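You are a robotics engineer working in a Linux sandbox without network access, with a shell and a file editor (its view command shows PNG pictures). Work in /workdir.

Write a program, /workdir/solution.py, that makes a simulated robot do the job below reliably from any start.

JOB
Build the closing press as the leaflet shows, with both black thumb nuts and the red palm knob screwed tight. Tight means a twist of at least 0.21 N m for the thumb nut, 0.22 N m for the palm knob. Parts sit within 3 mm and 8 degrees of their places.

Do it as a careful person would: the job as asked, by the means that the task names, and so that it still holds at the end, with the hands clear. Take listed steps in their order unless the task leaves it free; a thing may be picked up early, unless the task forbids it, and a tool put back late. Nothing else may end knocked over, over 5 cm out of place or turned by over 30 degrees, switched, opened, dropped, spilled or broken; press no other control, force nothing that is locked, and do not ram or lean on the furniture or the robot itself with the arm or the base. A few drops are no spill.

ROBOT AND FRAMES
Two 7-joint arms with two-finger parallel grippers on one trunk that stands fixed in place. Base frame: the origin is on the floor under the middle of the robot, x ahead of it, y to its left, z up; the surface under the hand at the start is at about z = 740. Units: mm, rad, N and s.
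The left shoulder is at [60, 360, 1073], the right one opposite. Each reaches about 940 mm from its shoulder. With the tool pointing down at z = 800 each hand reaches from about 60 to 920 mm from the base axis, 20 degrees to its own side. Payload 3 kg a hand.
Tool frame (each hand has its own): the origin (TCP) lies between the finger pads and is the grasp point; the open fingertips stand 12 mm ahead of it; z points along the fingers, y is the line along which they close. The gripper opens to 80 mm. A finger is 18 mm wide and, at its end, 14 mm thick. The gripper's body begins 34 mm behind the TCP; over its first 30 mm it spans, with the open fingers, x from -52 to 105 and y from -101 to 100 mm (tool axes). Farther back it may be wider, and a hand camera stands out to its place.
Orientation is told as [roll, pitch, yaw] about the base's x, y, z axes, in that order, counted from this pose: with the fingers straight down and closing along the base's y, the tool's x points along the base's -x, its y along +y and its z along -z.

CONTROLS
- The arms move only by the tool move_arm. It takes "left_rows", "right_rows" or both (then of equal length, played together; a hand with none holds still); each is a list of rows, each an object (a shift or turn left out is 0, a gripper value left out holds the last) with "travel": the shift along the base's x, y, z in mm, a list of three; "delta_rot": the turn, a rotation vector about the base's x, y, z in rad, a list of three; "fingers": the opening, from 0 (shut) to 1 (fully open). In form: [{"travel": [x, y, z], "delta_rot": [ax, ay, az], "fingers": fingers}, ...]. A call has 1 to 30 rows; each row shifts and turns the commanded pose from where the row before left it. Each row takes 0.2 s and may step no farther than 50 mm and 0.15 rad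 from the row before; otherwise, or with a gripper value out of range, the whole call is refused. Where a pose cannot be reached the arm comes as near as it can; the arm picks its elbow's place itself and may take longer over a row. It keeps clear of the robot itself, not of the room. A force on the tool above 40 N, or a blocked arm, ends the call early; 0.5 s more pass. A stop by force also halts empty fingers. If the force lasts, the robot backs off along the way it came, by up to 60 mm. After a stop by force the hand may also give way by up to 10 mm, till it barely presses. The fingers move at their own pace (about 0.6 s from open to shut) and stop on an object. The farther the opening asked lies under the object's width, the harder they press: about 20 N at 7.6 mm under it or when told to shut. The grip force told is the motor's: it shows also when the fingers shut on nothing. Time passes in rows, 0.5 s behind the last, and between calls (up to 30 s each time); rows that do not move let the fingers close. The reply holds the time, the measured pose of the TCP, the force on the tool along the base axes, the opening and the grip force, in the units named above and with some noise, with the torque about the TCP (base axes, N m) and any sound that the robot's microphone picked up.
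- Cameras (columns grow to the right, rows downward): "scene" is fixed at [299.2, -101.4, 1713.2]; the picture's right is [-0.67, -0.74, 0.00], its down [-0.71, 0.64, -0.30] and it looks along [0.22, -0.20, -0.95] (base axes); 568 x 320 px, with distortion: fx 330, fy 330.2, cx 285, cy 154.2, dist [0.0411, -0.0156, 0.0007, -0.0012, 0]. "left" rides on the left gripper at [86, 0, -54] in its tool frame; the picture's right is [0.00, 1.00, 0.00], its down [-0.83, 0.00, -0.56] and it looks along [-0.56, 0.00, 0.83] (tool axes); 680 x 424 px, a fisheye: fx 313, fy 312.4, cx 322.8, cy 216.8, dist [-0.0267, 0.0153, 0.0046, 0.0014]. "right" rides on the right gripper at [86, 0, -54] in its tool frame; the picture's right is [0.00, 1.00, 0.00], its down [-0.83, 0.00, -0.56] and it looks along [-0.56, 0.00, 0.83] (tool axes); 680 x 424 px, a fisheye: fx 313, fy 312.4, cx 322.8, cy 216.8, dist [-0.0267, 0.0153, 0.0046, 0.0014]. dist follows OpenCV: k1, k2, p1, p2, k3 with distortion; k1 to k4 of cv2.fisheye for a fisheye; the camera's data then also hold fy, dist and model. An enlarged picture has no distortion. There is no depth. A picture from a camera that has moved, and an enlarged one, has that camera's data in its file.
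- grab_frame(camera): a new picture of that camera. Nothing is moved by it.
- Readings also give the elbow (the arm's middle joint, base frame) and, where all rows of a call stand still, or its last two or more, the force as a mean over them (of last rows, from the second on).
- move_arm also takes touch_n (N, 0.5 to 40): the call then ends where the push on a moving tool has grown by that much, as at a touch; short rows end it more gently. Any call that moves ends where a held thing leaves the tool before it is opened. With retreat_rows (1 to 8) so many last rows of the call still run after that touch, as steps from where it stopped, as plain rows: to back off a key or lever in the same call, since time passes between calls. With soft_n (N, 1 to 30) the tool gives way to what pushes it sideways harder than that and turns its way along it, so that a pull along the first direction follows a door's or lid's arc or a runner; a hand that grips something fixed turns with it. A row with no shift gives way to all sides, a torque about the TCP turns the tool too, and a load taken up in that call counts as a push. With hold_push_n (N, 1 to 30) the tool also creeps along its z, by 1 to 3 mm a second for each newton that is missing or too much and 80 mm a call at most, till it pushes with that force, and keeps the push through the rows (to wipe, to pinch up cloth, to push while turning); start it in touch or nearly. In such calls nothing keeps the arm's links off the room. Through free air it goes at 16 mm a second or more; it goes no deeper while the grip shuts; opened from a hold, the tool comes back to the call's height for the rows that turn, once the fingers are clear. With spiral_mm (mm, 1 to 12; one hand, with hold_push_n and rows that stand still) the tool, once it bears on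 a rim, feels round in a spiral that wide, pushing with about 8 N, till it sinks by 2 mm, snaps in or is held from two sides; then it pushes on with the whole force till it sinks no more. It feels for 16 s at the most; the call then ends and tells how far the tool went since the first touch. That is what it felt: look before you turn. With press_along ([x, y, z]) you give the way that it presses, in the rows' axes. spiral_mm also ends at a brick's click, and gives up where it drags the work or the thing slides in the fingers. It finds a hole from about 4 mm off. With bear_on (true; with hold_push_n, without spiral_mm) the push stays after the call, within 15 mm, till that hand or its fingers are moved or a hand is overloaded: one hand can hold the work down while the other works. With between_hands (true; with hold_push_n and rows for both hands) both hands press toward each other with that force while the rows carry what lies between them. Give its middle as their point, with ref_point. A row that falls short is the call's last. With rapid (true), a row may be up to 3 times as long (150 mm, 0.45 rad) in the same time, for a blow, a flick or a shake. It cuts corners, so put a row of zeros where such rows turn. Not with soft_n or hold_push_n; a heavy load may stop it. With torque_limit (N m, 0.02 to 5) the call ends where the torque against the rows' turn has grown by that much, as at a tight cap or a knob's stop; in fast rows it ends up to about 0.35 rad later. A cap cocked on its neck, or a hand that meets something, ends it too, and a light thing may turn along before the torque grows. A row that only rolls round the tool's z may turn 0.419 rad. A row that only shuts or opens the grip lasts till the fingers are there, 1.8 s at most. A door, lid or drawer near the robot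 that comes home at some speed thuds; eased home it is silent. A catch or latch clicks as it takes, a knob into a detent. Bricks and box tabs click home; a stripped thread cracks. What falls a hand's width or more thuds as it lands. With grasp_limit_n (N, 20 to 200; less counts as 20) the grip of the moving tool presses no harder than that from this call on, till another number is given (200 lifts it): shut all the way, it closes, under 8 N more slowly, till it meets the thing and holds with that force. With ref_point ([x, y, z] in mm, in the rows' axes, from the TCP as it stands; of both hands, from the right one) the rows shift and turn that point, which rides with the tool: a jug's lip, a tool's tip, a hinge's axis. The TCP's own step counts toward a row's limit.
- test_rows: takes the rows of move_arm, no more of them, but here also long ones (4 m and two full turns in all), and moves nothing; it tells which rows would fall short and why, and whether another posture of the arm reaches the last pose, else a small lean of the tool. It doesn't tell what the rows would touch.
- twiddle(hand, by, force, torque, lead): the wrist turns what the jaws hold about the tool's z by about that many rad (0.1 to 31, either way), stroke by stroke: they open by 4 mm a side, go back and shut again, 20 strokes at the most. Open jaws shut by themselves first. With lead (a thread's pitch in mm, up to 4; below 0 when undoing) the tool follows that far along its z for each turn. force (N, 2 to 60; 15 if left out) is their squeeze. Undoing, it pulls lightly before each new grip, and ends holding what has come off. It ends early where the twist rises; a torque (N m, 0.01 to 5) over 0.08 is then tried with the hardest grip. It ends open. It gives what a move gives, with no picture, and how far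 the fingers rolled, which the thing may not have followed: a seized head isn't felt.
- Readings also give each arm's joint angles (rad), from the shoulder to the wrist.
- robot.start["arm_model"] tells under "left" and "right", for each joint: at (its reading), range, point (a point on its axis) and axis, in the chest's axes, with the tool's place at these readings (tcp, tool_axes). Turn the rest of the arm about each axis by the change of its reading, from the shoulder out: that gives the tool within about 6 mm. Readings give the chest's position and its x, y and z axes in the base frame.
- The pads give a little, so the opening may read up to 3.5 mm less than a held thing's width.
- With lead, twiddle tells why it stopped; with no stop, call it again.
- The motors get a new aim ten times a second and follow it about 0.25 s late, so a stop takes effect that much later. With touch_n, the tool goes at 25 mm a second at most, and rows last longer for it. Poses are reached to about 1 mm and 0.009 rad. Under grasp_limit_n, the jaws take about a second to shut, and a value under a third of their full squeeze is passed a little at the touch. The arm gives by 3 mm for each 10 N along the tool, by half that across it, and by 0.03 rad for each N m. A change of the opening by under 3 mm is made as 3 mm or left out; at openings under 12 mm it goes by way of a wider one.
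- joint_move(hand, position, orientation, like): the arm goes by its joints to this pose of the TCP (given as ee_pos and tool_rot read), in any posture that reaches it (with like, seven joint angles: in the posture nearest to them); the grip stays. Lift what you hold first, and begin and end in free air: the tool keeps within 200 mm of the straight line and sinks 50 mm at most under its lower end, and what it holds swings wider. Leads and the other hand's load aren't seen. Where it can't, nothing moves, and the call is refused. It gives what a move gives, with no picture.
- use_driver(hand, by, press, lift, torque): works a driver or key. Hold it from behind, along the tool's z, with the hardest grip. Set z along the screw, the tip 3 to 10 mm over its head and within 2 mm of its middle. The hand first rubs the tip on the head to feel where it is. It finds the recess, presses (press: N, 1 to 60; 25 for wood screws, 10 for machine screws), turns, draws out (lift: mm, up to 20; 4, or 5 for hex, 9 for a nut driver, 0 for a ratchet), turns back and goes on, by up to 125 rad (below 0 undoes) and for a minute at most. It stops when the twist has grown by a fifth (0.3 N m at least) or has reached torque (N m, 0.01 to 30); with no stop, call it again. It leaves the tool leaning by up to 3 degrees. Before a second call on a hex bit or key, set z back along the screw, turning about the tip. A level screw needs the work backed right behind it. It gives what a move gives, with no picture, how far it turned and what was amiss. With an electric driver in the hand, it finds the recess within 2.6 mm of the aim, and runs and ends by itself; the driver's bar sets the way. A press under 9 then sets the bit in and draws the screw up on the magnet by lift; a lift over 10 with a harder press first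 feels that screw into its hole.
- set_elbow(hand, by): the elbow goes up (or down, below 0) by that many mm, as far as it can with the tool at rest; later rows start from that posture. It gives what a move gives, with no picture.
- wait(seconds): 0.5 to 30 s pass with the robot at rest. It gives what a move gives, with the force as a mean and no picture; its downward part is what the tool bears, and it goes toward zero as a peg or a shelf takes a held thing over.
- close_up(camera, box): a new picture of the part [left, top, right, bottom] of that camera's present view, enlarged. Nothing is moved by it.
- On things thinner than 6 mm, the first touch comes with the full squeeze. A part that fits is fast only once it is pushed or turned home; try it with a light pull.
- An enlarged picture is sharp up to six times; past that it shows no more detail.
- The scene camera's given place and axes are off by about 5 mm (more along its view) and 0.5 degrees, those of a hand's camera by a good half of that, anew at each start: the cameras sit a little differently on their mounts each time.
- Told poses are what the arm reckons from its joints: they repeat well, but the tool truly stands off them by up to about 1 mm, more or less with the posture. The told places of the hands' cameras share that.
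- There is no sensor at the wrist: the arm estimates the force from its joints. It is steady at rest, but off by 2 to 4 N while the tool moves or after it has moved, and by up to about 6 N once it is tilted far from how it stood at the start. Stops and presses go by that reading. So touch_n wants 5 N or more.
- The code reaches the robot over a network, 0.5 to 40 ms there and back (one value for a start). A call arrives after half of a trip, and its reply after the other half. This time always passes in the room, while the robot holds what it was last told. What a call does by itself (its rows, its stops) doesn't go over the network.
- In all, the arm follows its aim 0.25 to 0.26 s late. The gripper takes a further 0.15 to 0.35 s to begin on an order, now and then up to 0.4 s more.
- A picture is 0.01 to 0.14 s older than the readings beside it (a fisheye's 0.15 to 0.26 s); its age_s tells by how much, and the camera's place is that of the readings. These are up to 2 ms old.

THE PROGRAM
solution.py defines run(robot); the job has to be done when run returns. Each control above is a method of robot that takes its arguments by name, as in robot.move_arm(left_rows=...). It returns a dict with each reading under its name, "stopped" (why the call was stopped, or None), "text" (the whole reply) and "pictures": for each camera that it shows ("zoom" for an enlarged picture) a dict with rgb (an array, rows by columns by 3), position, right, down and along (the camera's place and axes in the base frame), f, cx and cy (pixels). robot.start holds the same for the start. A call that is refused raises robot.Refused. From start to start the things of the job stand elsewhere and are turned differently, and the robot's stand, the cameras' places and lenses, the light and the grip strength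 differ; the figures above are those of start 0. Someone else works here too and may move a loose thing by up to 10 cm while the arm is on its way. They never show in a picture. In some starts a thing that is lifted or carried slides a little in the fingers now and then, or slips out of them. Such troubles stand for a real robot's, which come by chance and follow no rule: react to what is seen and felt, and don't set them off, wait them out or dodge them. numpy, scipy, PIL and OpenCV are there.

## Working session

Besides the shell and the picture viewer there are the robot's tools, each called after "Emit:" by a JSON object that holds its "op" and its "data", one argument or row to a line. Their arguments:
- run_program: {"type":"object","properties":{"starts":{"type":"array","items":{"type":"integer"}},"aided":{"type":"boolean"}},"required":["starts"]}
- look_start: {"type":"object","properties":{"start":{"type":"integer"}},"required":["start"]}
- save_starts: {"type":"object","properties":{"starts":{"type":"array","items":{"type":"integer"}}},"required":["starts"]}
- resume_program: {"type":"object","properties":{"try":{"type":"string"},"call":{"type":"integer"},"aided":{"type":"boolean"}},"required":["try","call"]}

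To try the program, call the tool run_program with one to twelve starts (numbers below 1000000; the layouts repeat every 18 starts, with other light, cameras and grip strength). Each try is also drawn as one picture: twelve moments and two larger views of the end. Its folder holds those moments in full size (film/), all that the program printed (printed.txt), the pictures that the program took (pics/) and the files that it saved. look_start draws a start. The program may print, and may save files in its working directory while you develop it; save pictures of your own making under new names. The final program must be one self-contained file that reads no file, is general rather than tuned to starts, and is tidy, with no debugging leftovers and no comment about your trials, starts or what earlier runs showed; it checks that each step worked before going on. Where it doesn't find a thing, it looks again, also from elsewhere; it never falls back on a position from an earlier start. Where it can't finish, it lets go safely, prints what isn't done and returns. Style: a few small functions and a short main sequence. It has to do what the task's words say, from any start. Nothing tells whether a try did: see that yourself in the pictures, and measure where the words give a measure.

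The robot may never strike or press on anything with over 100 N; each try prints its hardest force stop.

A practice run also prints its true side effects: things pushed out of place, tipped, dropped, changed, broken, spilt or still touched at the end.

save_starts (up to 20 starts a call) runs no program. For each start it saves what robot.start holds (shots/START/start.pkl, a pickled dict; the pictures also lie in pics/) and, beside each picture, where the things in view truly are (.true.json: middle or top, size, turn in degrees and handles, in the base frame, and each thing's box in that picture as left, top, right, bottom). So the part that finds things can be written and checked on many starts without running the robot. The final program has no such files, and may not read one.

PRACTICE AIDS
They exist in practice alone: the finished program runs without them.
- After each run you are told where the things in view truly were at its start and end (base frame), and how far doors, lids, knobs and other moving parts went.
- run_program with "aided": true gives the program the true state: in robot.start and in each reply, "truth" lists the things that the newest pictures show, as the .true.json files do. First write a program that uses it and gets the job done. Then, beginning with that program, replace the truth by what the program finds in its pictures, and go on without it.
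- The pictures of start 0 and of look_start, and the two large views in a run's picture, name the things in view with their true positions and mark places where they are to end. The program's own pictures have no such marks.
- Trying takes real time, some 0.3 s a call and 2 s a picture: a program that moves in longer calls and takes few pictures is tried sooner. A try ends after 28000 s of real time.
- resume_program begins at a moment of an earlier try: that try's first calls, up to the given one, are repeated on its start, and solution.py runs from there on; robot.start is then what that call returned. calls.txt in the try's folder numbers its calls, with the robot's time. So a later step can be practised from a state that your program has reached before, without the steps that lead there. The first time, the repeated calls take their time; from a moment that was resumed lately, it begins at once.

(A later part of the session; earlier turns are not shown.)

```bash
cd /workdir && wc -l press.py && cat press.py | sed -n 1,520p
```

```text
958 press.py
"""Builds the closing press with the right arm, finding every part with that hand's camera.

A part's pose is (x, y, z of its underside, yaw). A hand pose is (x, y, z, yaw, tilt), the tilt
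being about the line along which the fingers close, so that a part held that way stays upright.
"""
from contextlib import suppress
from dataclasses import dataclass, replace
from itertools import product

import cv2
import numpy as np
from scipy import ndimage
from scipy.linalg import eigvalsh
from scipy.optimize import least_squares
from scipy.spatial import Delaunay, cKDTree
from scipy.spatial.transform import Rotation

TABLE = 740.0
TRAVEL = 935.0      # height of the hand between places
SHOULDER = np.array([60.0, -360.0, 1073.0])
DOWN = np.diag([-1.0, 1.0, -1.0])
PITCH = 1.25        # of the studs' thread
SNUG = 0.3          # N m to which a nut or the knob is run down
NIPS = (0.45, 0.45, 0.38, 0.3)  # N m to which it is then tightened: the first that the fingers can pass on
SLIDE = 13.0        # how far a part may have slid down in the fingers
SLANT = -0.55       # tilt at which a fallen part is taken, to be tilted upright
TRIES = 8


class Failed(Exception):
    """A step did not work."""


# ---------------------------------------------------------------- the parts

def ring(radius, z, x=0.0):
    """A level circle as rows of (x, y, z, normal x, normal y)."""
    a = np.linspace(0, 2 * np.pi, int(6.3 * radius), endpoint=False)
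    return np.c_[x + radius * np.cos(a), radius * np.sin(a), z + 0 * a, np.cos(a), np.sin(a)]


def oblong(length, width, z, x=0.0, corner=1.0):
    """A level rectangle without its corners, in the same form."""
    a, b = (np.linspace(corner - s / 2, s / 2 - corner, int(s - 2 * corner)) for s in (length, width))
    return np.vstack([np.c_[x + a, s * width / 2 + 0 * a, z + 0 * a, 0 * a, s + 0 * a] for s in (-1, 1)]
                     + [np.c_[x + s * length / 2 + 0 * b, b, z + 0 * b, s + 0 * b, 0 * b] for s in (-1, 1)])


@dataclass
class Grip:
    width: float        # of the part between the pads
    tips: float         # height of the fingertips over the part's underside
    along: float = 0.0  # from the part's middle toward the hand's heading
    turn: float = 0.0   # of the hand against the part's length

    @property
    def opening(self):
        return self.width + 9


@dataclass(eq=False)
class Kind:
    name: str
    size: tuple                 # length and width
    rims: list                  # the edges of its top face, the outer one first
    colour: tuple               # log brightness, red/green and green/blue, against the table's
    grips: tuple = ()           # the best one first
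    heights: tuple = (0, 0, 0)  # its underside over the table where it meets its place, is let go, and ends
    studs: tuple = ()           # what stands out over the top face
    lean: float = 0.0           # of a fallen part: the turn that stands it on its +x end

    def __post_init__(self):
        self.round, self.edges = self.size[0] == self.size[1], np.vstack(self.rims)
        self.entry, self.let_go, self.seat = self.heights
        self.upright, self.turned, self.period = self, self, np.pi


def fallen(upright, size, rims, colour, along, lean=np.pi / 2, tips=3.5):
    """A kind of part as it looks lying on its side, with the place near its upper end where it is held."""
    grips = [Grip(size[1], tips, along), Grip(size[1], tips, -along, np.pi)]
    grips += [Grip(size[0], tips, turn=turn) for turn in (np.pi / 2, -np.pi / 2)]
    kind = Kind("fallen " + upright.name, size, rims, colour, grips, studs=(oblong(size[0], 4, size[1]),), lean=lean)
    kind.upright, kind.turned, kind.period = upright, upright, 2 * np.pi
    return kind


def upturned(lying, rims, tips):
    """A round kind of part as it looks upside down; one turn lays it on its side."""
    upright = lying.upright
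    kind = Kind("upturned " + upright.name, upright.size, rims, upright.colour, [Grip(upright.size[0], tips, -2)],
                studs=rims[1:], lean=1.35)
    kind.upright, kind.turned = upright, lying
    return kind


def headed(length, head, widths, z):
    """The outline of a lying bolt: its head at -x, its shank at +x."""
    shank = oblong(length - head, widths[1], z, head / 2)
    return [oblong(head, widths[0], z, (head - length) / 2), shank[shank[:, 3] >= 0]]


BASE = Kind("base", (210, 90), [oblong(210, 90, 20), ring(4.8, 20, -45), ring(4.8, 20, 45)], (-0.1, -0.73, 0),
            studs=(ring(6, 112, -80), ring(6, 112, 80)))
BLOCK = Kind("die block", (116, 36), [oblong(116, 36, 16), ring(4.8, 16, -45), ring(4.8, 16, 45),
                                      oblong(27.5, 20.5, 16, -18), oblong(27.5, 20.5, 16, 18)], (0.03, -1.03, -1.05),
             [Grip(36, 5, along) for along in (0, -32, 32)], (23, 20, 20))
PIN = Kind("locating pin", (14, 14), [ring(7, 38)], (-0.3, -0.18, -0.27), [Grip(14, 20)], (36, 18, 10))
NEST = Kind("lock nest", (26, 19), [oblong(26, 19, 27), oblong(20, 13, 27)], (0.6, -0.25, -0.26),
            [Grip(19, 13), Grip(26, 13, turn=np.pi / 2)], (36, 26, 20))
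COLLAR = Kind("stop collar", (21.6, 21.6), [ring(10.8, 28), ring(6.7, 28)], (0.18, 0.03, 0.7),
              [Grip(21.6, 12)], (112, 58, 20))
SPRING = Kind("return spring", (21.6, 21.6), [ring(10.8, 34), ring(7.3, 34)], (0.05, 0.03, 0.95),
              [Grip(21.6, 19)], (112, 51, 48))
PLATE = Kind("ram plate", (196, 40), [oblong(196, 40, 12, corner=7), ring(7, 12, -80), ring(7, 12, 80),
                                      ring(4.8, 12, -18), ring(4.8, 12, 18)], (0.5, -0.29, -0.33),
             [Grip(40, 2)] + [Grip(8, 22, turn=turn) for turn in (1.57, 0.8, -0.8, 0)], (112, 84, 84), (ring(4, 44),))
NUT = Kind("thumb nut", (29.4, 29.4), [ring(14.7, 16), ring(4.3, 16)], (-0.43, -0.22, -0.3),
           [Grip(29.4, 3)], (112, 103, 96))
PUNCH = Kind("punch", (14, 14), [ring(7, 44)], (0.5, -0.22, -0.26), [Grip(14, 27)], (96, 71, 62))
BAR = Kind("keeper bar", (62, 24), [oblong(62, 24, 10, corner=5), ring(4.8, 10)], (-0.08, 0.45, 1.1),
           [Grip(24, 2), Grip(62, 2, turn=np.pi / 2), Grip(24, 2, -15), Grip(24, 2, 15)], (128, 106, 106))
KNOB = Kind("palm knob", (44, 44), [ring(22, 30)], (-0.34, 1.22, -0.12), [Grip(44, 14)], (128, 123, 116), (ring(17, 37),))
LYING_NUT = fallen(NUT, (16, 29.4), headed(16, 11, (29.4, 20), 14.7), NUT.colour, -7, 1.35, 7)
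UPTURNED_NUT = upturned(LYING_NUT, [ring(14.7, 11), ring(10, 16)], 3)
FALLEN = [fallen(PIN, (38, 14), headed(38, 12, (14, 8), 7), (-0.55, -0.15, -0.22), -14, 1.45),
          fallen(PUNCH, (44, 14), headed(44, 10, (14, 8), 7), (0.1, -0.15, -0.17), -18, 1.48),
          fallen(COLLAR, (28, 21.6), [oblong(28, 21.6, 11, corner=2)], (-0.3, 0.17, 0.85), -15),
          fallen(SPRING, (35, 21.6), [oblong(34, 21, 11, corner=2)], (-0.3, 0.05, 1.0), -14),
          fallen(NEST, (27, 26), [oblong(27, 26, 19)], NEST.colour, -15),
          fallen(NEST, (27, 19), [oblong(27, 19, 26)], NEST.colour, -15),
          fallen(KNOB, (36, 44), headed(36, 16, (44, 25), 22), KNOB.colour, -11, 1.36, 9),
          LYING_NUT, UPTURNED_NUT]

# The leaflet's order: the part, the part that it is lined up with, and its place along the press.
STEPS = [(BLOCK, BASE, 0), (PIN, BLOCK, -45), (PIN, BLOCK, 45), (NEST, BLOCK, -18), (NEST, BLOCK, 18),
         (COLLAR, BASE, -80), (COLLAR, BASE, 80), (SPRING, BASE, -80), (SPRING, BASE, 80), (PLATE, BASE, 0),
         (NUT, PLATE, -80), (NUT, PLATE, 80), (PUNCH, PLATE, -18), (PUNCH, PLATE, 18), (BAR, PLATE, 0),
         (KNOB, PLATE, 0)]


def postures(kind):
    return [kind] + [other for other in FALLEN if other.upright is kind]


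def heading(yaw):
    return np.array([np.cos(yaw), np.sin(yaw), 0.0])


def bearing(pose):
    """The direction from the shoulder to a place."""
    return np.arctan2(pose[1] - SHOULDER[1], pose[0] - SHOULDER[0])


def nearest(angle, to, period):
    return to + (angle - to + period / 2) % period - period / 2


def placed(edges, pose):
    c, s = np.cos(pose[3]), np.sin(pose[3])
    turn = np.array([[c, s], [-s, c]])
    return np.c_[edges[:, :2] @ turn + pose[:2], edges[:, 2] + pose[2], edges[:, 3:] @ turn]


def slot(guide, kind, along):
    """The pose in which a part ends, from the pose of the part that it is lined up with."""
    return np.r_[guide[:2] + along * heading(guide[3])[:2], TABLE + kind.seat, guide[3]]


def tops(kind, pose):
    return placed(np.vstack([kind.rims[0], *kind.studs])[::2], pose)[:, :3]


def body(kind, pose, floor=TABLE):
    """Points whose hull is the part, as far as it stands above a given height."""
    top = placed(kind.rims[0][::2], pose)[:, :3]
    return np.vstack([top, top * [1, 1, 0] + [0, 0, max(pose[2], floor)]])


# ---------------------------------------------------------------- the hand

def axes(pose):
    return Rotation.from_euler("ZY", pose[3:]).as_matrix() @ DOWN


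def hand_boxes(opening):
    """Fingers, body, motor, camera, its bracket and the wrist, as (low, high) corners in the tool frame."""
    gap = opening / 2
    fingers = [[(-w, gap, z0), (w, gap + thick, z1)] for w, thick, z0, z1 in
               ((9, 14, -4, 12), (10, 20, -12, -4), (11, 26, -34, -12))]
    fingers += [[(x0, -y1, z0), (x1, -y0, z1)] for (x0, y0, z0), (x1, y1, z1) in fingers]
    return np.array(fingers + [[(-21, -101, -95), (21, 101, -34)], [(-52, -17, -80), (-21, 17, -44)],
                               [(75, -15, -82), (106, 15, -50)], [(52, -15, -95), (80, 15, -72)],
                               [(21, -15, -100), (52, 15, -80)], [(-46, -46, -260), (46, 46, -100)]])


def gaps(pose, opening, points):
    """How far each point is from the hand."""
    low, high = hand_boxes(opening).transpose(1, 0, 2)
    local = ((points - pose[:3]) @ axes(pose))[:, None]
    return np.sqrt((np.maximum(np.maximum(low - local, local - high), 0) ** 2).sum(2).min(1))


def strain(pose):
    """0 for a pose that the arm reaches with ease, 1 at the end of its reach or of its wrist's turn."""
    tool = axes(pose)[:, 2]
    wrist = pose[:3] - 207 * tool
    stretch = np.hypot(np.linalg.norm(np.cross(wrist - SHOULDER, tool)) - 88, (wrist - SHOULDER) @ tool)
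    outward = tool @ heading(bearing(wrist))
    return max(0, (250 - stretch) / 28, (stretch - 670) / 42, (abs(pose[3] - bearing(wrist) - 0.785) - 2.45) / 0.4,
               (outward - (stretch - 350) / 900) / 0.15 if outward > 0.05 else 0)


def apart(one, other):
    """The largest difference between two hand poses, a hundredth of a rad counting as 1 mm."""
    return np.abs((one - other) * [1, 1, 1, 100, 100]).max()


def raised(pose, z=TRAVEL):
    return np.r_[pose[:2], z, pose[3:]]


class Arm:
    """The right arm. It keeps track of the commanded pose, from which the rows count."""

    def __init__(self, robot):
        self.robot = robot
        self.aim = np.zeros(5)
        self.take(robot.start)

    def take(self, reply, trust=1.0):
        """Notes a reply and draws the commanded pose toward the measured one."""
        tool = Rotation.from_euler("xyz", reply["right_tool_rot"]).as_matrix()
        tcp = np.array(reply["right_ee_pos"], float)
        yaw = nearest(np.arctan2(-tool[0, 1], tool[1, 1]), bearing(tcp) + 0.785, 2 * np.pi)
        self.pose = np.r_[tcp, yaw, np.arctan2(-tool[2, 0], tool[2, 2])]
        self.tool = tool @ DOWN
        self.opening, self.gripping = reply["right_opening"], reply["right_grip_force"] > 3
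        self.stopped = reply.get("stopped") or ""
        if self.stopped or apart(self.pose, self.aim) > 2.5:
            trust = 1.0
        self.aim = self.aim + trust * (self.pose - self.aim)
        self.aim_tool = self.tool if trust == 1 else axes(self.aim)
        return reply

    def rows(self, poses, step, turn):
        rows, last, tool = [], self.aim, self.aim_tool
        for goal in poses:
            count = 1 + int(max(np.linalg.norm((goal - last)[:3]) / step, np.linalg.norm((goal - last)[3:]) / turn))
            for pose in np.linspace(last, goal, count + 1)[1:]:
                rows.append({"travel": (pose - last)[:3].tolist(),
                             "delta_rot": Rotation.from_matrix(axes(pose) @ tool.T).as_rotvec().tolist()})
                last, tool = pose, axes(pose)
        return rows

    def reaches(self, *poses):
        return "every row is in reach" in self.robot.test_rows(right_rows=self.rows(poses, 900, 1.2))["text"]

    def move(self, *poses, step=40, opening=None, **options):
        """Goes through the poses and settles; False if something stopped it."""
        for path in (poses, poses[-1:]):
            rows = self.rows(path, step, 0.13) + [{}, {}]
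            if opening is not None:
                rows[0]["fingers"] = min(opening / 80, 1)
            for first in range(0, len(rows), 30):
                reply = self.robot.move_arm(right_rows=rows[first:first + 30], **options)
                if reply["stopped"]:
                    break
            self.aim = np.array(path[-1], float)
            self.take(reply, 0 if options else 0.4)
            if options or self.stopped or apart(self.pose, path[-1]) < 2:
                break
        return not self.stopped

    def fingers(self, opening):
        self.take(self.robot.move_arm(right_rows=[{"fingers": min(opening / 80, 1)}], grasp_limit_n=60), 0)

    def feel_in(self):
        """Presses the held part down, feeling round for its hole; True if it sank or is held from the sides."""
        self.take(self.robot.move_arm(right_rows=[{}] * 3, hold_push_n=8, spiral_mm=4, press_along=[0, 0, -1]))
        return "sank" in self.stopped

    def rise(self):
        return self.move(raised(self.aim, max(self.aim[2], TRAVEL)), step=25)

    def unwind(self):
        """Goes back to the start's pose and posture, since steep tilts can leave a joint at its end."""
        start = self.robot.start
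        self.rise()
        self.move(np.r_[start["right_ee_pos"], 0, 0])
        with suppress(self.robot.Refused):
            self.take(self.robot.joint_move(hand="right", position=list(start["right_ee_pos"]), orientation=[0, 0, 0],
                                            like=list(start["right_joint angles"])))


# ---------------------------------------------------------------- seeing

class View:
    """A picture as log brightness, two log colour ratios and a mask that leaves out the hand."""

    def __init__(self, picture, mount, hidden):
        self.picture = picture
        self.remount(mount)
        rgb = cv2.GaussianBlur(picture["rgb"].astype(np.float32), (0, 0), 0.7)
        red, green, blue = cv2.split(np.log(rgb + 0.15 * np.median(rgb) + 2))
        mask = np.ones(red.shape, np.float32)
        if "dist" in picture:
            rows, columns = np.indices(red.shape)
            mask[(np.hypot(columns - picture["cx"], rows - picture["cy"]) > 330) | (rows > 375)] = 0
        for points in hidden:
            cv2.fillConvexPoly(mask, cv2.convexHull(self.project(points).clip(-9000, 9000).astype(np.int32)), 0)
        self.image = cv2.merge([(red + green + blue) / 3, 1.5 * (red - green), 1.5 * (green - blue), mask])

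    def remount(self, mount):
        """Corrects the told place of the camera by a shift and a turn in its own axes."""
        told = np.array([self.picture[key] for key in ("right", "down", "along")]).T
        self.position = self.picture["position"] + told @ mount[:3]
        self.axes = told @ Rotation.from_rotvec(mount[3:]).as_matrix()

    def project(self, points):
        return pixels(self.picture, (points - self.position) @ self.axes)

    def sample(self, points):
        return cv2.remap(self.image, np.float32(self.project(points))[None], None, cv2.INTER_LINEAR)[0]

    def plan(self, corner, shape, cell, z):
        """The picture laid on a level grid, and how much each cell of it counts."""
        x, y = (corner[i] + cell * (8 * np.arange(-1, shape[i] // 8 + 2) + 3.5) for i in (0, 1))
        grid = np.stack(np.broadcast_arrays(x[:, None], y, z), -1)
        steep = (self.position[2] - z) / np.linalg.norm(grid - self.position, axis=2)
        maps = cv2.resize(np.dstack([self.project(grid), steep]).astype(np.float32), None, fx=8, fy=8)
        u, v, steep = cv2.split(maps[8:8 + shape[0], 8:8 + shape[1]])
        image = cv2.remap(self.image, u, v, cv2.INTER_LINEAR)
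        return image[..., :3], steep * cv2.erode(np.float32(image[..., 3] > 0.99), None)


def pixels(picture, rays):
    """Where rays in the camera's axes fall in a fisheye or an enlarged picture."""
    centre = np.array([picture["cx"], picture["cy"]])
    if "dist" not in picture:
        return centre + picture["f"] * rays[..., :2] / np.maximum(rays[..., 2:], 1)
    off = np.linalg.norm(rays[..., :2], axis=-1, keepdims=True) + 1e-9
    angle = np.arctan2(off, rays[..., 2:])
    bent = angle * np.polyval([*picture["dist"][3::-1], 1], angle ** 2)
    return centre + [picture["f"], picture["fy"]] * bent * rays[..., :2] / off


def focus(views, corner, shape, cell, z):
    """Mean edge vectors and colours of a level plane: only edges at that height agree between the views."""
    edge = colour = total = 0
    for view in views:
        image, weight = view.plan(corner, shape, cell, z)
        slope = np.dstack([cv2.Sobel(image, -1, 0, 1, scale=0.125), cv2.Sobel(image, -1, 1, 0, scale=0.125)])
        strength = np.einsum("ijk,ijk->ij", slope, slope)
        edge = edge + slope * (weight / np.sqrt(strength + 0.0012 * cell))[..., None]
        colour, total = colour + image * weight[..., None], total + weight
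    return edge / (total[..., None] + 0.04 * len(views)), colour / (total[..., None] + 1e-6)


def detect(views, kind, corner, extent):
    """The likely poses of a kind of part on the table, as (score, kind, pose), the best first."""
    cell = 2 if kind.size[0] > 100 else 1
    shape = [int(side / cell) for side in extent]
    edge, colour = focus(views, corner, shape, cell, TABLE + kind.rims[0][0, 2])
    field = ((edge[..., :3] + 1j * edge[..., 3:]) ** 2).sum(2)
    half = int(np.hypot(*kind.size) / 2 / cell) + 2
    best, yaws = np.full(shape, -1.0), np.zeros(shape)
    for yaw in [0] if kind.round else np.arange(0, kind.period, 1.8 / half):
        rim = placed(kind.edges, [0, 0, 0, yaw])
        pattern = np.zeros((2 * half + 1, 2 * half + 1), np.complex64)
        np.add.at(pattern, tuple(np.round(rim[:, :2].T / cell + half).astype(int)), (rim[:, 3:] @ [1, 1j]) ** 2 / len(rim))
        score = sum(cv2.filter2D(part(field).copy(), -1, part(pattern).copy(), borderType=cv2.BORDER_CONSTANT)
                    for part in (np.real, np.imag))
        yaws[score > best], best = yaw, np.maximum(best, score)
    wood = np.median(colour[colour[..., 0] > 0][::7], axis=0)
    found = []
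    while len(found) < 100 and best.max() > 0.12:
        at = np.unravel_index(best.argmax(), best.shape)
        pose = np.r_[corner + cell * np.array(at), TABLE, yaws[at]]
        rim = placed(kind.rims[0], pose)
        inside = np.round((rim[:, :2] - 1.8 * cell * rim[:, 3:] - corner) / cell).astype(int).clip(0, np.array(shape) - 1)
        seen = np.median(colour[tuple(inside.T)], axis=0) - wood
        miss = (seen - kind.colour) / (np.array([0.4, 0.2, 0.2]) + 0.2 * np.abs(kind.colour))
        found.append((best[at] * np.exp(-0.25 * miss @ miss) * (0.8 if kind.lean else 1), kind, pose))
        cv2.circle(best, (int(at[1]), int(at[0])), 12 // cell, -1, -1)
    return sorted(found, key=lambda item: -item[0])


def lying_spring(view, guess):
    """The pose of a spring that lies on its side, from its patch of colour since its coils hide its outline; or None."""
    corner, colour = guess[:2] - 50, np.array(SPRING.colour[1:])
    hue = view.plan(corner, (200, 200), 0.5, TABLE + 14)[0][..., 1:]
    patch = np.uint8((hue - np.median(hue, axis=(0, 1))) @ colour > 0.5 * colour @ colour)
    patch = cv2.morphologyEx(patch, cv2.MORPH_CLOSE, np.ones((7, 7)))
    for outline in cv2.findContours(patch, cv2.RETR_EXTERNAL, cv2.CHAIN_APPROX_NONE)[0]:
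        centre, sides, angle = cv2.minAreaRect(np.float32(corner + 0.5 * outline[:, 0, ::-1]))
        if np.linalg.norm(centre - guess[:2]) < 20 and 30 < max(sides) < 42 and 18 < min(sides) < 27:
            return np.r_[centre, TABLE, np.radians(angle + 90 * (sides[1] > sides[0]))]
    return None


def relief(views, corner, extent):
    """The top edges of whatever stands on the table: each line of sight keeps its best focused point."""
    shape, levels = [int(side / 2) for side in extent], TABLE + np.arange(0, 140, 4)
    points, strength = [], []
    for z in levels:
        sharp = cv2.blur(np.linalg.norm(focus(views, corner, shape, 2, z)[0], axis=2), (2, 2))
        cells = np.argwhere(sharp > 0.4)
        points.append(np.c_[corner + 2 * cells - 1, np.full(len(cells), z)])
        strength.append(sharp[sharp > 0.4])
    points, strength = np.vstack(points), np.concatenate(strength)
    wins = seen = 0
    for view in views:
        at = tuple(np.round(view.project(points)).astype(int)[:, ::-1].clip(0, np.array(view.image.shape[:2]) - 1).T)
        best = np.zeros(view.image.shape[:2], np.float32)
        np.maximum.at(best, at, strength)
        visible = (view.image[..., 3][at] > 0) & (at[0] > 0)
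        wins, seen = wins + visible * (strength > 0.85 * cv2.dilate(best, None)[at]), seen + visible
    points = points[(wins >= np.maximum(0.65 * seen, 4)) & (strength > 0.45) & (points[:, 2] > TABLE + 12)]
    return points[cKDTree(points).query_ball_point(points, 12, return_length=True) > 30]


def candidates(views, kinds, points, corner, extent):
    """Finds of all postures of the given kinds; those amid other things count for less."""
    found = []
    for posture in (posture for kind in dict.fromkeys(kinds) for posture in postures(kind)):
        for score, kind, pose in detect(views, posture, corner, extent):
            around = (covers(kind, pose, points, 18) & ~covers(kind, pose, points, 7)).sum() if score > 0.1 else 0
            found.append((score / (1 + (around / 4 / (sum(kind.size) + 50)) ** 4), kind, pose))
    return [item for item in found if item[0] > 0.1]


def nearest_edges(view, rim, reach):
    """For each point of an outline: the picture's edge beside it, the way across in mm a pixel, and its weight."""
    at = view.project(rim[:, :3])
    along = view.project(rim[:, :3] + 0.1 * np.c_[-rim[:, 4], rim[:, 3], 0 * rim[:, 3]]) - at
    along /= np.linalg.norm(along, axis=1, keepdims=True)
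    across = np.c_[along[:, 1], -along[:, 0]]
    scale = view.picture["f"] / np.linalg.norm(rim[:, :3] - view.position, axis=1).mean()
    blur = max(1.0, 0.1 * reach * scale)
    offsets = np.arange(-int(reach * scale + 3 * blur), int(reach * scale + 3 * blur) + 1)
    lines = at[:, None] + offsets[:, None] * across[:, None]
    profile = np.mean([cv2.remap(view.image, np.float32(lines + side * scale * along[:, None]), None, cv2.INTER_LINEAR)
                       for side in (-0.4, -0.2, 0, 0.2, 0.4)], axis=0)
    step = 2.5 * blur * np.linalg.norm(ndimage.gaussian_filter1d(profile[..., :3], blur, axis=1, order=1), axis=2)
    peaks = (step[:, 1:-1] >= step[:, :-2]) & (step[:, 1:-1] > step[:, 2:])
    merit = peaks * (step / (step + 0.12) * np.exp(-0.5 * (offsets / (reach * scale)) ** 2))[:, 1:-1]
    pick = merit.argmax(1) + 1
    before, peak, after = (step[np.arange(len(rim)), pick + k] for k in (-1, 0, 1))
    offset = offsets[pick] + np.clip(0.5 * (before - after) / np.minimum(before - 2 * peak + after, -1e-9), -1, 1)
    weight = peak ** 2 / (peak ** 2 + 0.08 ** 2)
    return at + offset[:, None] * across, across / scale, np.where(profile[..., 3].min(1) > 0.99, weight, 0)


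def fit(views, edges, guess, reach, lift=0.2, mount=None):
    """Fits an outline, and if asked the camera's mount, to the pictures' edges.

    Gives the pose (followed by the mount) and the share of the visible outline that lies on an edge,
    counted in the direction in which it is least."""
    start = values = np.r_[guess, [] if mount is None else mount]
    spread = np.array([30, 30, lift, 1, 3, 3, 3, 0.005, 0.005, 0.005])[:len(start)]
    pull = 0.15 * np.sqrt(len(edges))

    def misses(values):
        points = placed(edges, values)[:, :3]
        for view in views if mount is not None else ():
            view.remount(values[4:])
        return np.concatenate([((view.project(points) - at) * across).sum(1) for view, (at, across, _) in zip(views, found)])

    for reach in np.geomspace(reach, 0.8, 5):
        found = [nearest_edges(view, placed(edges, values), reach) for view in views]
        weight = np.concatenate([item[2] for item in found])
        values = least_squares(lambda v: np.r_[weight * misses(v), pull * (v - start) / spread], values, x_scale=spread,
                               loss=lambda e: robust(e, len(start)), f_scale=0.2 * reach, max_nfev=15).x
    normals = np.tile(edges[:, 3:], (len(views), 1))
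    good, visible = ((normals.T * share) @ normals for share in (weight * (np.abs(misses(values)) < 0.4), 0.9 * (weight > 0) + 0.1))
    return values, eigvalsh(good, visible)[0]


def measure(views, kind, guess, reach, lift=0.2, need=all):
    """A part's pose near a guess, or None if its outline does not show there in all, or any, of the pictures."""
    pose = fit(views, kind.edges, guess, reach, lift)[0]
    return pose if need(fit([view], kind.edges, pose, 1.2)[1] > 0.18 for view in views) else None


def perch(views, kind, guess):
    """A standing part's pose: on the table or, where it shows clearly better so, on top of something low."""
    fits = [fit(views, kind.edges, np.r_[guess[:2], TABLE + z, guess[3]], 2.5, 0.2 + z / 4) for z in (0, 11, 20)]
    return max(fits, key=lambda found: found[1] - 0.15 * (found is not fits[0]))[0]


def robust(squares, exempt):
    """Cauchy loss with its derivatives, but plain squares for the last few terms."""
    loss = np.array([np.log1p(squares), 1 / (1 + squares), -1 / (1 + squares) ** 2])
    loss[:, -exempt:] = [squares[-exempt:], np.ones(exempt), np.zeros(exempt)]
    return loss


# ---------------------------------------------------------------- choosing a grasp

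def covers(kind, pose, points, margin):
    """Which points lie over a part or within a margin of it."""
    local = (points[:, :2] - pose[:2]) @ np.array([heading(pose[3])[:2], heading(pose[3] + np.pi / 2)[:2]]).T
    return (np.abs(local) < np.array(kind.size) / 2 + margin).all(1)


def columns(points, pose):
    """Points that fill the space under the given tops, around a part."""
    points = points[np.linalg.norm(points[:, :2] - pose[:2], axis=1) < 280]
    points = (points[:, None] - np.outer(np.arange(0, 160, 12), [0, 0, 1])).reshape(-1, 3)
    return points[points[:, 2] > pose[2]]


def holding(pose, grip, yaw, tilt):
    """The hand's pose on a part."""
    return np.r_[pose[:3] + grip.along * heading(yaw) + [0, 0, grip.tips + 12 * np.cos(tilt) + 5 * abs(np.sin(tilt))], yaw, tilt]


def square_to(kind, pose, grip, yaw):
    """The hand's yaw nearest to the given one that suits a grip on a part."""
    return yaw if kind.round else nearest(pose[3] + grip.turn, yaw, kind.period)
```

```bash
cd /workdir && cat press.py | sed -n 520,1000p
```

```text
    return yaw if kind.round else nearest(pose[3] + grip.turn, yaw, kind.period)


def approaches(kind, grip, tilt, pose, known, clutter):
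    """The best hand poses on a part for one grip and tilt, as (cost, pose), cheapest first."""
    known, clutter = (points[points[:, 2] > pose[2] + (grip.tips - 1 if tilt < 0.7 else 0)] for points in (known, clutter))
    wish = 12 if pose[2] < TABLE + 5 else 7
    found = []
    for yaw in np.arange(-2.6, 4.4, 0.15) if kind.round else (-2.3, 0.8, 3.9):
        hand = holding(pose, grip, square_to(kind, pose, grip, yaw), tilt)
        effort = max(strain(hand), strain(raised(hand)) - 0.5)
        room = gaps(hand, grip.opening, known).min(initial=99) if effort < 1.3 else 0
        if room > 0.35 * wish:
            crowd = np.maximum(8 - gaps(hand, grip.opening, clutter), 0).sum() / (35 if kind.lean else 100)
            found.append((max(wish - room, 0) ** 2 / 16 + crowd + 3 * effort ** 2 + 0.1 * abs(hand[3] - 0.8), hand))
    return sorted(found, key=lambda item: item[0])[:3]


def ways(kind, result):
    """The grips and tilts, at the start and at the end, with which a part is moved or else stood up."""
    if result is kind:
        return [((grip, tilt),) * 2 for grip, tilt in product(kind.grips, (0, 0.15, -0.15, 0.3, -0.3, 0.45, 0.6))]
    grip = kind.grips[0]
    return [((grip, SLANT), (Grip(grip.width, kind.size[0] / 2 - grip.along - 10.5, 5), SLANT + kind.lean))]


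# ---------------------------------------------------------------- the job

class Job:
    def __init__(self, robot):
        self.robot, self.arm = robot, Arm(robot)
        self.lens, self.mount = robot.start["pictures"]["right"], np.zeros(6)
        self.base, self.bench, self.clutter, self.bumps = None, None, np.zeros((0, 3)), []
        self.loose, self.missing, self.done = [], [], []
        self.load, self.taken_at, self.surveys, self.attempt = [], None, 0, 0

    def go(self, *poses, **options):
        if not self.arm.move(*poses, **options):
            raise Failed(f"the arm was stopped: {self.arm.stopped}")

    def built(self):
        return [(kind, slot(self.base, kind, along)) for kind, _, along in self.done]

    def parts(self):
        return [(BASE, self.base)] + self.built() + self.loose

    # ------------------------------------------------------------ looking

    def look(self, part=None):
        """A picture of the hand's camera: the whole of it, or enlarged around a part."""
        arm = self.arm
        corners = np.array(list(product((0, 0.5, 1), repeat=3)))
        boxes = [low - 1.5 + corners * (high - low + 3) for low, high in hand_boxes(arm.opening)[:6]]
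        hidden = [box @ arm.tool.T + arm.pose[:3] for box in boxes + self.load]
        if part is None:
            return View(self.robot.grab_frame(camera="right")["pictures"]["right"], self.mount, hidden)
        points = placed(part[0].edges, part[1])[:, :3]
        hidden += [body(*other, points[0, 2]) for other in self.built() if body(*other)[0, 2] > points[0, 2] + 1]
        rays = (points - arm.pose[:3]) @ arm.tool - [86, 0, -54]
        at = pixels(self.lens, rays @ np.array([[0, 1, 0], [-0.827, 0, -0.562], [-0.562, 0, 0.827]]).T)
        half = min(np.ptp(at, axis=0).max() / 2 + 30, 205)
        centre = np.clip((at.min(0) + at.max(0)) / 2, half, np.array(self.lens["rgb"].shape[1::-1]) - half)
        picture = self.robot.close_up(camera="right", box=[*(centre - half).tolist(), *(centre + half).tolist()])
        return View(picture["pictures"]["zoom"], self.mount, hidden)

    def views_from(self, poses, part=None):
        views = []
        for pose in poses:
            self.go(pose)
            views.append(self.look(part))
        return views

    def views_beside(self, hand, part):
        """Two views from either side of a hand pose, at travel height and with the fingers out of the way."""
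        middle = raised(hand) + np.r_[100 * max(np.sin(hand[4]), 0) * heading(hand[3]), 0, 0]
        side = np.r_[55 * heading(hand[3] + np.pi / 2), 0, 0]
        return self.views_from(sorted((middle + side, middle - side), key=lambda p: apart(p, self.arm.aim)), part)

    def find_base(self):
        """Finds the base from high up, then looks at it from all sides to learn how the camera sits."""
        for x in (400, 520, 330):
            views = self.views_from([np.array([x + dx, y, 1080, 0, 0.2]) for dx, y in ((0, -520), (70, -350), (0, -180))])
            for score, _, pose in detect(views, BASE, np.array([200, -700]), (720, 720))[:1]:
                if score > 0.2 and self.calibrate(pose):
                    return
        raise Failed("the base was not found")

    def calibrate(self, pose):
        stands = [(0, 0, -110), (0, 0, 110), (-1.5, 50, 0), (0, 30, 0), (1.5, 50, 0), (3.0, 50, 0)]
        views = self.views_from([np.r_[pose[:2] - (back * heading(yaw) + side * heading(yaw + np.pi / 2))[:2], 910, yaw, 0]
                                 for yaw, back, side in stands], (BASE, pose))
        values, quality = fit(views, BASE.edges, pose, 8, mount=self.mount)
        if quality > 0.3:
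            self.base, self.mount = values[:4], values[4:]
        return quality > 0.3

    def sweep(self):
        """Pictures of the table around the press, from another direction each time."""
        self.arm.unwind()
        yaw = (1.45, 1.15, 1.8)[self.surveys % 3]
        self.surveys += 1
        poses = []
        for i, y in enumerate(self.base[1] + np.linspace(-330, 420, 16)):
            near, far = (SHOULDER[0] + np.sqrt(max(r ** 2 - (y - SHOULDER[1]) ** 2, 200 ** 2)) for r in (320, 730))
            near, far = max(near, self.base[0] - 200), min(far, self.base[0] + 130)
            poses.append(np.array([near + (far - near) * (0.5 + 0.5 * np.sin(1.8 * i)), y, 985, yaw, 0.3]))
        return self.views_from(poses)

    def survey(self):
        """Notes where the press stands, the loose parts that are still needed, and whatever else is on the table."""
        views = self.sweep()
        for score, _, pose in detect(views, BASE, self.base[:2] - 230, (460, 460))[:1]:
            pose = fit(views, BASE.edges, np.r_[pose[:3], nearest(pose[3], self.base[3], np.pi)], 4)[0]
            if score > 0.2 and np.abs((pose - self.base) * [1, 1, 0, 100]).max() > 2.5:
                self.base = pose
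        area = self.base[:2] - [300, 390], (600, 820)
        points = relief(views, *area)
        self.loose, self.missing = [], [kind for kind, _, _ in STEPS[len(self.done):]]
        found = candidates(views, self.missing, points, *area)
        for score, kind, pose in sorted(found, key=lambda item: -self.credit(*item))[:60]:
            if kind.upright in self.missing and not any(covers(*other, pose[None], 4)[0] for other in self.parts()):
                sure = score > 0.38 and not kind.lean
                if part := (kind, fit(views, kind.edges, pose, 2.5)[0]) if sure else self.identify(kind, pose):
                    self.loose.append(part)
                    self.missing.remove(kind.upright)
        self.note_clutter(points)

    def credit(self, score, kind, pose):
        """A find's score, but less for a weak one that lies where something other than a part was seen before."""
        return score if score > 0.25 else score / (1 + min(covers(kind, pose, self.clutter, 0).sum() / 4, 3))

    def note_clutter(self, points):
        """Keeps the tops of all that is not a part, and the stretch of the table that the parts show to be there."""
        self.bench = self.bench or Delaunay(np.vstack([tops(*part)[:, :2] for part in self.parts()]))
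        for other in self.parts():
            points = points[~covers(*other, points, 8)]
        points = points[np.argsort(-points[:, 2])]
        self.clutter = points[np.unique(points[:, :2] // 5, axis=0, return_index=True)[1]]

    def identify(self, kind, guess):
        """Looks straight down on a doubtful find; gives the part as it stands or lies there, or None."""
        stands = [np.r_[guess[:2] + 66 * heading(yaw)[:2], 1005, yaw, 0.3] for yaw in bearing(guess) + [1.45, 0, 2.5]]
        views, half = self.views_from([min(stands, key=strain)], (kind, guess)), kind.size[0] / 2 + 30
        if kind.upright is SPRING and (pose := lying_spring(views[0], guess)) is not None:
            return postures(SPRING)[1], pose
        found = [item for posture in postures(kind.upright) for item in detect(views, posture, guess[:2] - half, [2 * half] * 2)]
        for score, kind, pose in sorted(found, key=lambda item: -item[0]):
            grey = max(np.abs(kind.colour[1:])) < 0.5
            if score > (0.32 if grey else 0.2) and np.linalg.norm(pose[:2] - guess[:2]) < 18:
                pose, quality = fit(views, kind.edges, pose, 2)
                if quality < 0.2:
                    continue
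                if kind.lean and kind.upright is NEST:
                    turns = np.arange(0, 6, np.pi / 2 if kind.size[1] > 20 else np.pi)
                    pose = max((pose + [0, 0, 0, turn] for turn in turns), key=lambda at: self.hollow(kind, at))
                return kind, pose
        return None

    def hollow(self, kind, pose):
        """How much darker the middle of a fallen nest's -x side is than its border, as at the open end."""
        stand = np.r_[pose[:2] - 175 * heading(pose[3])[:2], 1010, nearest(pose[3], bearing(pose) + 0.785, 2 * np.pi), 0]
        if strain(stand) > 1:
            return 0.06
        across = (kind.size[1] / 2 - 1.5) * np.array([-1, -0.3, 0.3, 1])
        face = np.array([[-kind.size[0] / 2, y, kind.edges[0, 2] / 2 + 2, 0, 0] for y in across])
        light = self.views_from([stand], (kind, pose))[0].sample(placed(face, pose)[:, :3])[:, 0]
        return light[[0, 3]].min() - light[1:3].mean()

    def over_place(self, kind, guide, along, grip, hand):
        """Measures the part that gives a place, and with it the press; corrects the hand's pose for letting go there."""
        guess = slot(self.base, guide, 0)
        pose = measure(self.views_beside(hand, (guide, guess)), guide, guess, 4, need=any)
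        if pose is None:
            raise Failed(f"the {guide.name} is no longer where it was")
        self.base = slot(pose, BASE, 0)
        goal = slot(pose, kind, along) + [0, 0, kind.let_go - kind.seat, 0]
        return holding(goal, grip, square_to(kind, goal, grip, hand[3]), hand[4])

    def seated(self, kind, along, hand):
        """Whether the pictures show a part at its place in the press; each attempt looks from another side."""
        goal, hand = slot(self.base, kind, along), hand + [0, 0, 0, 0.3 * (self.attempt % 3), 0]
        self.arm.rise()
        pose = measure(self.views_beside(hand, (kind, goal)), kind, goal, 2.5, lift=5)
        return pose is not None and np.abs((pose - goal) * [1, 1, 1.2, 0 if kind.round else 25]).max() < 3

    # ------------------------------------------------------------ planning

    def space(self, pose, but):
        """A pose with the parts and the clutter that stand around it."""
        others = np.vstack([tops(*part) for part in self.parts() if part is not but] + self.bumps)
        return pose, columns(others, pose), columns(self.clutter, pose)

    def plan(self, parts, result, goal):
        """Chooses one of the parts, a grip, and hand poses to take it and to set it down that keep clear of all else.

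        After a failed attempt some chance is added, so that the same choice is not made again and again."""
        choices, chance = [], np.random.default_rng(self.attempt)
        for part in parts:
            kind, here, there = part[0], self.space(part[1], part), self.space(goal, part)
            for (grip, tilt), last in ways(kind, result):
                starts = approaches(kind, grip, tilt, *here)
                for start, end in product(starts, approaches(result, *last, *there) if starts else ()):
                    cost = start[0] + end[0] + 4 * abs(tilt) + 1.5 * (grip is not kind.grips[0])
                    choices.append((cost + chance.uniform(0, max(self.attempt - 1, 0)), cost, part, grip, start[1], end[1]))
        for _, cost, part, grip, start, end in sorted(choices, key=lambda choice: choice[0])[:8]:
            if cost < 15 and self.arm.reaches(raised(start, start[2] + 60), start, raised(end), end):
                return part, grip, start, end
        return None

    def on_bench(self, places, margin):
        """Which places lie amid where the parts stood, and so on the table, with a share of the way out to spare."""
        return self.bench.find_simplex(places[:, :2] + margin * (places[:, :2] - self.base[:2])) >= 0

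    def free_spots(self, part, result):
        """Poses on the table with room for a part and for the hand around it, the best first."""
        grid = np.array(list(product(np.arange(200, 900, 15), np.arange(-800, 100, 15))), float)
        grid = grid[self.on_bench(grid, 0.04) & ~np.any([covers(*other, grid, 0) for other in self.parts()], axis=0)]
        turns = [0] if result.round else np.arange(0, result.period - 0.1, np.pi / 2)
        spots = np.array([[*at, TABLE, self.base[3] + turn] for at in grid for turn in turns])
        points = np.vstack([tops(*other) for other in self.parts() if other is not part] + [self.clutter])
        room = cKDTree(points[:, :2]).query([tops(result, spot)[::3, :2] for spot in spots])[0].min(1)
        headroom = cKDTree(points[points[:, 2] > TABLE + 50, :2]).query(spots[:, :2])[0]
        awkward = np.maximum(abs(np.linalg.norm(spots[:, :2] - SHOULDER[:2], axis=1) - 520), 180)
        merit = np.minimum(room, 50) + 0.3 * np.minimum(headroom, 110) + 25 * self.on_bench(spots, 0.18) - 0.5 * awkward
        best, chosen = np.argsort(-merit), []
        for spot in spots[best[room[best] > 18]]:
            if len(chosen) < 40 and all(np.linalg.norm((spot - other) * [1, 1, 0, 30]) > 35 for other in chosen):
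                chosen.append(spot)
                after = approaches(result, result.grips[0], SLANT, *self.space(spot, part)) if result.lean else [[0]]
                if after and after[0][0] < 4:
                    yield spot

    # ------------------------------------------------------------ handling

    def take(self, part, grip, hand):
        """Measures a loose part from close by and lifts it; gives the grip as it came out."""
        (kind, pose), arm = part, self.arm
        hover = max(tops(kind, pose)[:, 2].max(), hand[2]) + 30
        self.go(raised(hand), opening=grip.opening)
        if not kind.lean:
            pose = measure([self.look(part)] + self.views_from([raised(hand, hover)], part), kind, pose, 3)
        if pose is None:
            raise Failed(f"the {kind.name} is no longer where it was")
        hand = holding(pose, grip, square_to(kind, pose, grip, hand[3]), hand[4])
        self.go(raised(hand, arm.aim[2]))
        arm.move(hand, step=4, touch_n=10)
        if apart(arm.pose, hand) > 3.5:
            tips = np.array(list(product((-12, 0, 12), np.array([-1, 1]) * (grip.opening / 2 + 7), [10])))
            self.bumps.append(tips @ arm.tool.T + arm.pose[:3])
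            raise Failed(f"the fingers did not get round the {kind.name}")
        arm.fingers(0)
        self.loose = [other for other in self.loose if other is not part]
        self.load, self.taken_at = [(body(kind, pose) - arm.pose[:3]) @ arm.tool], hand
        error = arm.pose[:3] - hand[:3]
        self.check_grip(kind, grip)
        arm.rise()
        self.check_grip(kind, grip)
        return replace(grip, along=grip.along + error @ heading(hand[3]), tips=grip.tips + error[2])

    def holds(self, grip):
        return -4.5 < self.arm.opening - grip.width < 2.5

    def check_grip(self, kind, grip):
        if not self.holds(grip):
            raise Failed(f"the {kind.name} is not in the fingers")

    def release(self, opening):
        self.arm.fingers(opening)
        self.load = []

    def set_down(self, hand):
        """Stands what the hand holds on the table."""
        arm = self.arm
        arm.rise()
        self.go(raised(hand), raised(hand, hand[2] + SLIDE + 7), step=25)
        for touch in (7, 9):
            arm.move(raised(hand, hand[2] - 8), step=2, touch_n=touch)
            if arm.pose[2] < hand[2] + SLIDE:
                break
        self.release(arm.opening + 11)
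        arm.move(raised(arm.aim, arm.aim[2] + 30), step=8)
        arm.rise()

    def put_back(self):
        """Frees the hand after a trouble."""
        if self.load and self.arm.opening > 4:
            self.set_down(self.taken_at)
        elif self.arm.gripping:
            self.release(self.arm.opening + 9)
        self.load = []

    def shift(self, part, result, away=None):
        """Puts a loose part on a free spot, in the given posture and away from a place; False if there is no way to."""
        for spot in self.free_spots(part, result):
            if (away is None or np.linalg.norm((spot - away)[:2]) > 130) and (plan := self.plan([part], result, spot)):
                self.take(*plan[:3])
                self.set_down(plan[3])
                self.arm.unwind()
                self.loose.append(self.identify(result, spot) or (result, spot))
                return True
        return False

    def prepare(self, kind):
        """Stands up a fallen part, or moves one that cannot be taken as it is, or else its neighbour, to a free spot."""
        wanted = [part for part in self.loose if part[0].upright is kind]
        if not wanted:
            raise Failed(f"no {kind.name} was found")
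        around = [part for part in self.loose if covers(*wanted[0], tops(*part), 45).any() and part[0].upright is not kind]
        if not (any(self.shift(part, part[0].turned) for part in wanted if part[0].lean)
                or any(self.shift(part, part[0]) for part in wanted)
                or any(self.shift(part, part[0], wanted[0][1]) for part in around)):
            self.bumps = []
            raise Failed(f"the {kind.name} cannot be reached")

    def lower(self, kind, hand):
        """Lowers the held part to a hand pose. Where it stops short it is on a rim, or is in and has slid in the fingers."""
        arm, entry = self.arm, hand[2] + kind.entry - kind.let_go
        self.go(raised(hand), raised(hand, entry + SLIDE + 4))
        for _ in range(4):
            arm.move(raised(hand, hand[2] - 1.5), step=2.5, touch_n=7)
            touch = arm.pose[2]
            if touch < hand[2] + 1.2:
                return
            inside = arm.feel_in() or touch < entry - 3.5
            if inside and touch - 1.5 < arm.pose[2] < hand[2] + SLIDE:
                return
            if arm.pose[2] > touch - 1.5:
                break
            hand = np.r_[arm.pose[:2], hand[2:]]
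        raise Failed(f"the {kind.name} did not go in")

    def bring(self, kind, guide, along):
        """Takes a part to its place and lets it go there; gives the grip and the hand's pose."""
        above = np.array([0, 0, kind.let_go - kind.seat, 0])
        for _ in range(5):
            if plan := self.plan([part for part in self.loose if part[0] is kind], kind, slot(self.base, kind, along) + above):
                break
            self.prepare(kind)
        else:
            raise Failed(f"the {kind.name} cannot be brought to its place")
        grip = self.take(*plan[:3])
        hand = self.over_place(kind, guide, along, grip, plan[3])
        self.check_grip(kind, grip)
        self.lower(kind, hand)
        self.check_grip(kind, grip)
        self.release(grip.opening)
        return grip, hand

    def jog(self, grip, hand):
        """Takes hold again of a part that is not home and feels it in."""
        self.go(raised(hand), raised(hand, hand[2] + 40), opening=grip.opening)
        self.go(hand, step=4, touch_n=10)
        self.arm.fingers(0)
        if self.holds(grip):
            self.arm.feel_in()
        self.release(grip.opening)

    def run_down(self, kind, lead):
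        """Turns a nut or the knob down its stud till it is snug."""
        arm = self.arm
        for _ in range(5):
            arm.take(self.robot.twiddle(hand="right", by=31, force=20, torque=SNUG, lead=lead))
            if arm.stopped:
                break
        if "torque asked for" not in arm.stopped and "too hard" not in arm.stopped:
            raise Failed(f"the {kind.name} did not get snug")

    def nip(self, kind, hand, torque):
        """Turns a snug nut or knob on with the hardest grip; True if the twist rose to the given torque."""
        arm, grip = self.arm, kind.grips[0]
        self.go(hand)
        arm.fingers(0)
        self.check_grip(kind, grip)
        arm.take(self.robot.move_arm(right_rows=[{"delta_rot": [0, 0, -0.035]}] * 20, torque_limit=torque))
        tight = "torque grew" in arm.stopped
        self.release(grip.opening)
        return tight

    def screw(self, kind, along, travel):
        """Screws a nut or the knob tight that has about the given way to go down its stud."""
        arm, goal = self.arm, slot(self.base, kind, along)
        hand = holding(goal + [0, 0, 2, 0], kind.grips[0], bearing(goal) + 1.8, 0)
        if not travel:
            self.go(raised(hand), opening=kind.grips[0].opening)
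        for torque in NIPS:
            self.go(raised(hand, hand[2] + travel), step=10)
            self.run_down(kind, PITCH if travel else 0.1)
            hand, travel = np.r_[arm.pose[:2], hand[2:]], 0
            if self.nip(kind, hand, torque):
                print(f"The {kind.name} is tightened to {torque} N m.")
                arm.rise()
                return
        raise Failed(f"the {kind.name} did not get tight")

    def build_in(self, kind, guide, along):
        """One step of the leaflet. After a trouble the table is looked over afresh, and the step is taken up again."""
        left, threaded, self.bumps = None, kind in (NUT, KNOB), []
        for self.attempt in range(TRIES):
            try:
                if self.attempt or not self.surveys:
                    self.put_back()
                    self.survey()
                if fresh := not (left and kind in self.missing):
                    left = None
                    left = self.bring(kind, guide, along)
                else:
                    left = left[0], self.over_place(kind, guide, along, *left)
                if threaded:
                    self.screw(kind, along, fresh * (kind.let_go - kind.seat))
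                    self.over_place(kind, guide, along, *left)
                elif not fresh and not self.seated(kind, along, left[1]):
                    self.jog(*left)
                if not self.seated(kind, along, left[1]):
                    raise Failed(f"the {kind.name} is not at its place")
                return self.done.append((kind, guide, along))
            except (Failed, self.robot.Refused) as trouble:
                print(f"Looking again: {trouble}.")
        raise Failed(f"the {kind.name} could not be built in")


def park_left(robot):
    way = np.array([450, 300, 1120]) - robot.start["left_ee_pos"]
    robot.move_arm(left_rows=[{"travel": (way / 14).tolist()}] * 14)


def run(robot):
    job = Job(robot)
    try:
        park_left(robot)
        job.find_base()
        for step in STEPS:
            job.build_in(*step)
        job.arm.unwind()
        print("The press is built.")
    except (Failed, robot.Refused) as trouble:
        print(f"Stopped: {trouble}. Not done: {', '.join(step[0].name for step in STEPS[len(job.done):])}.")
        with suppress(Failed, robot.Refused):
            job.put_back()
            job.arm.rise()
```

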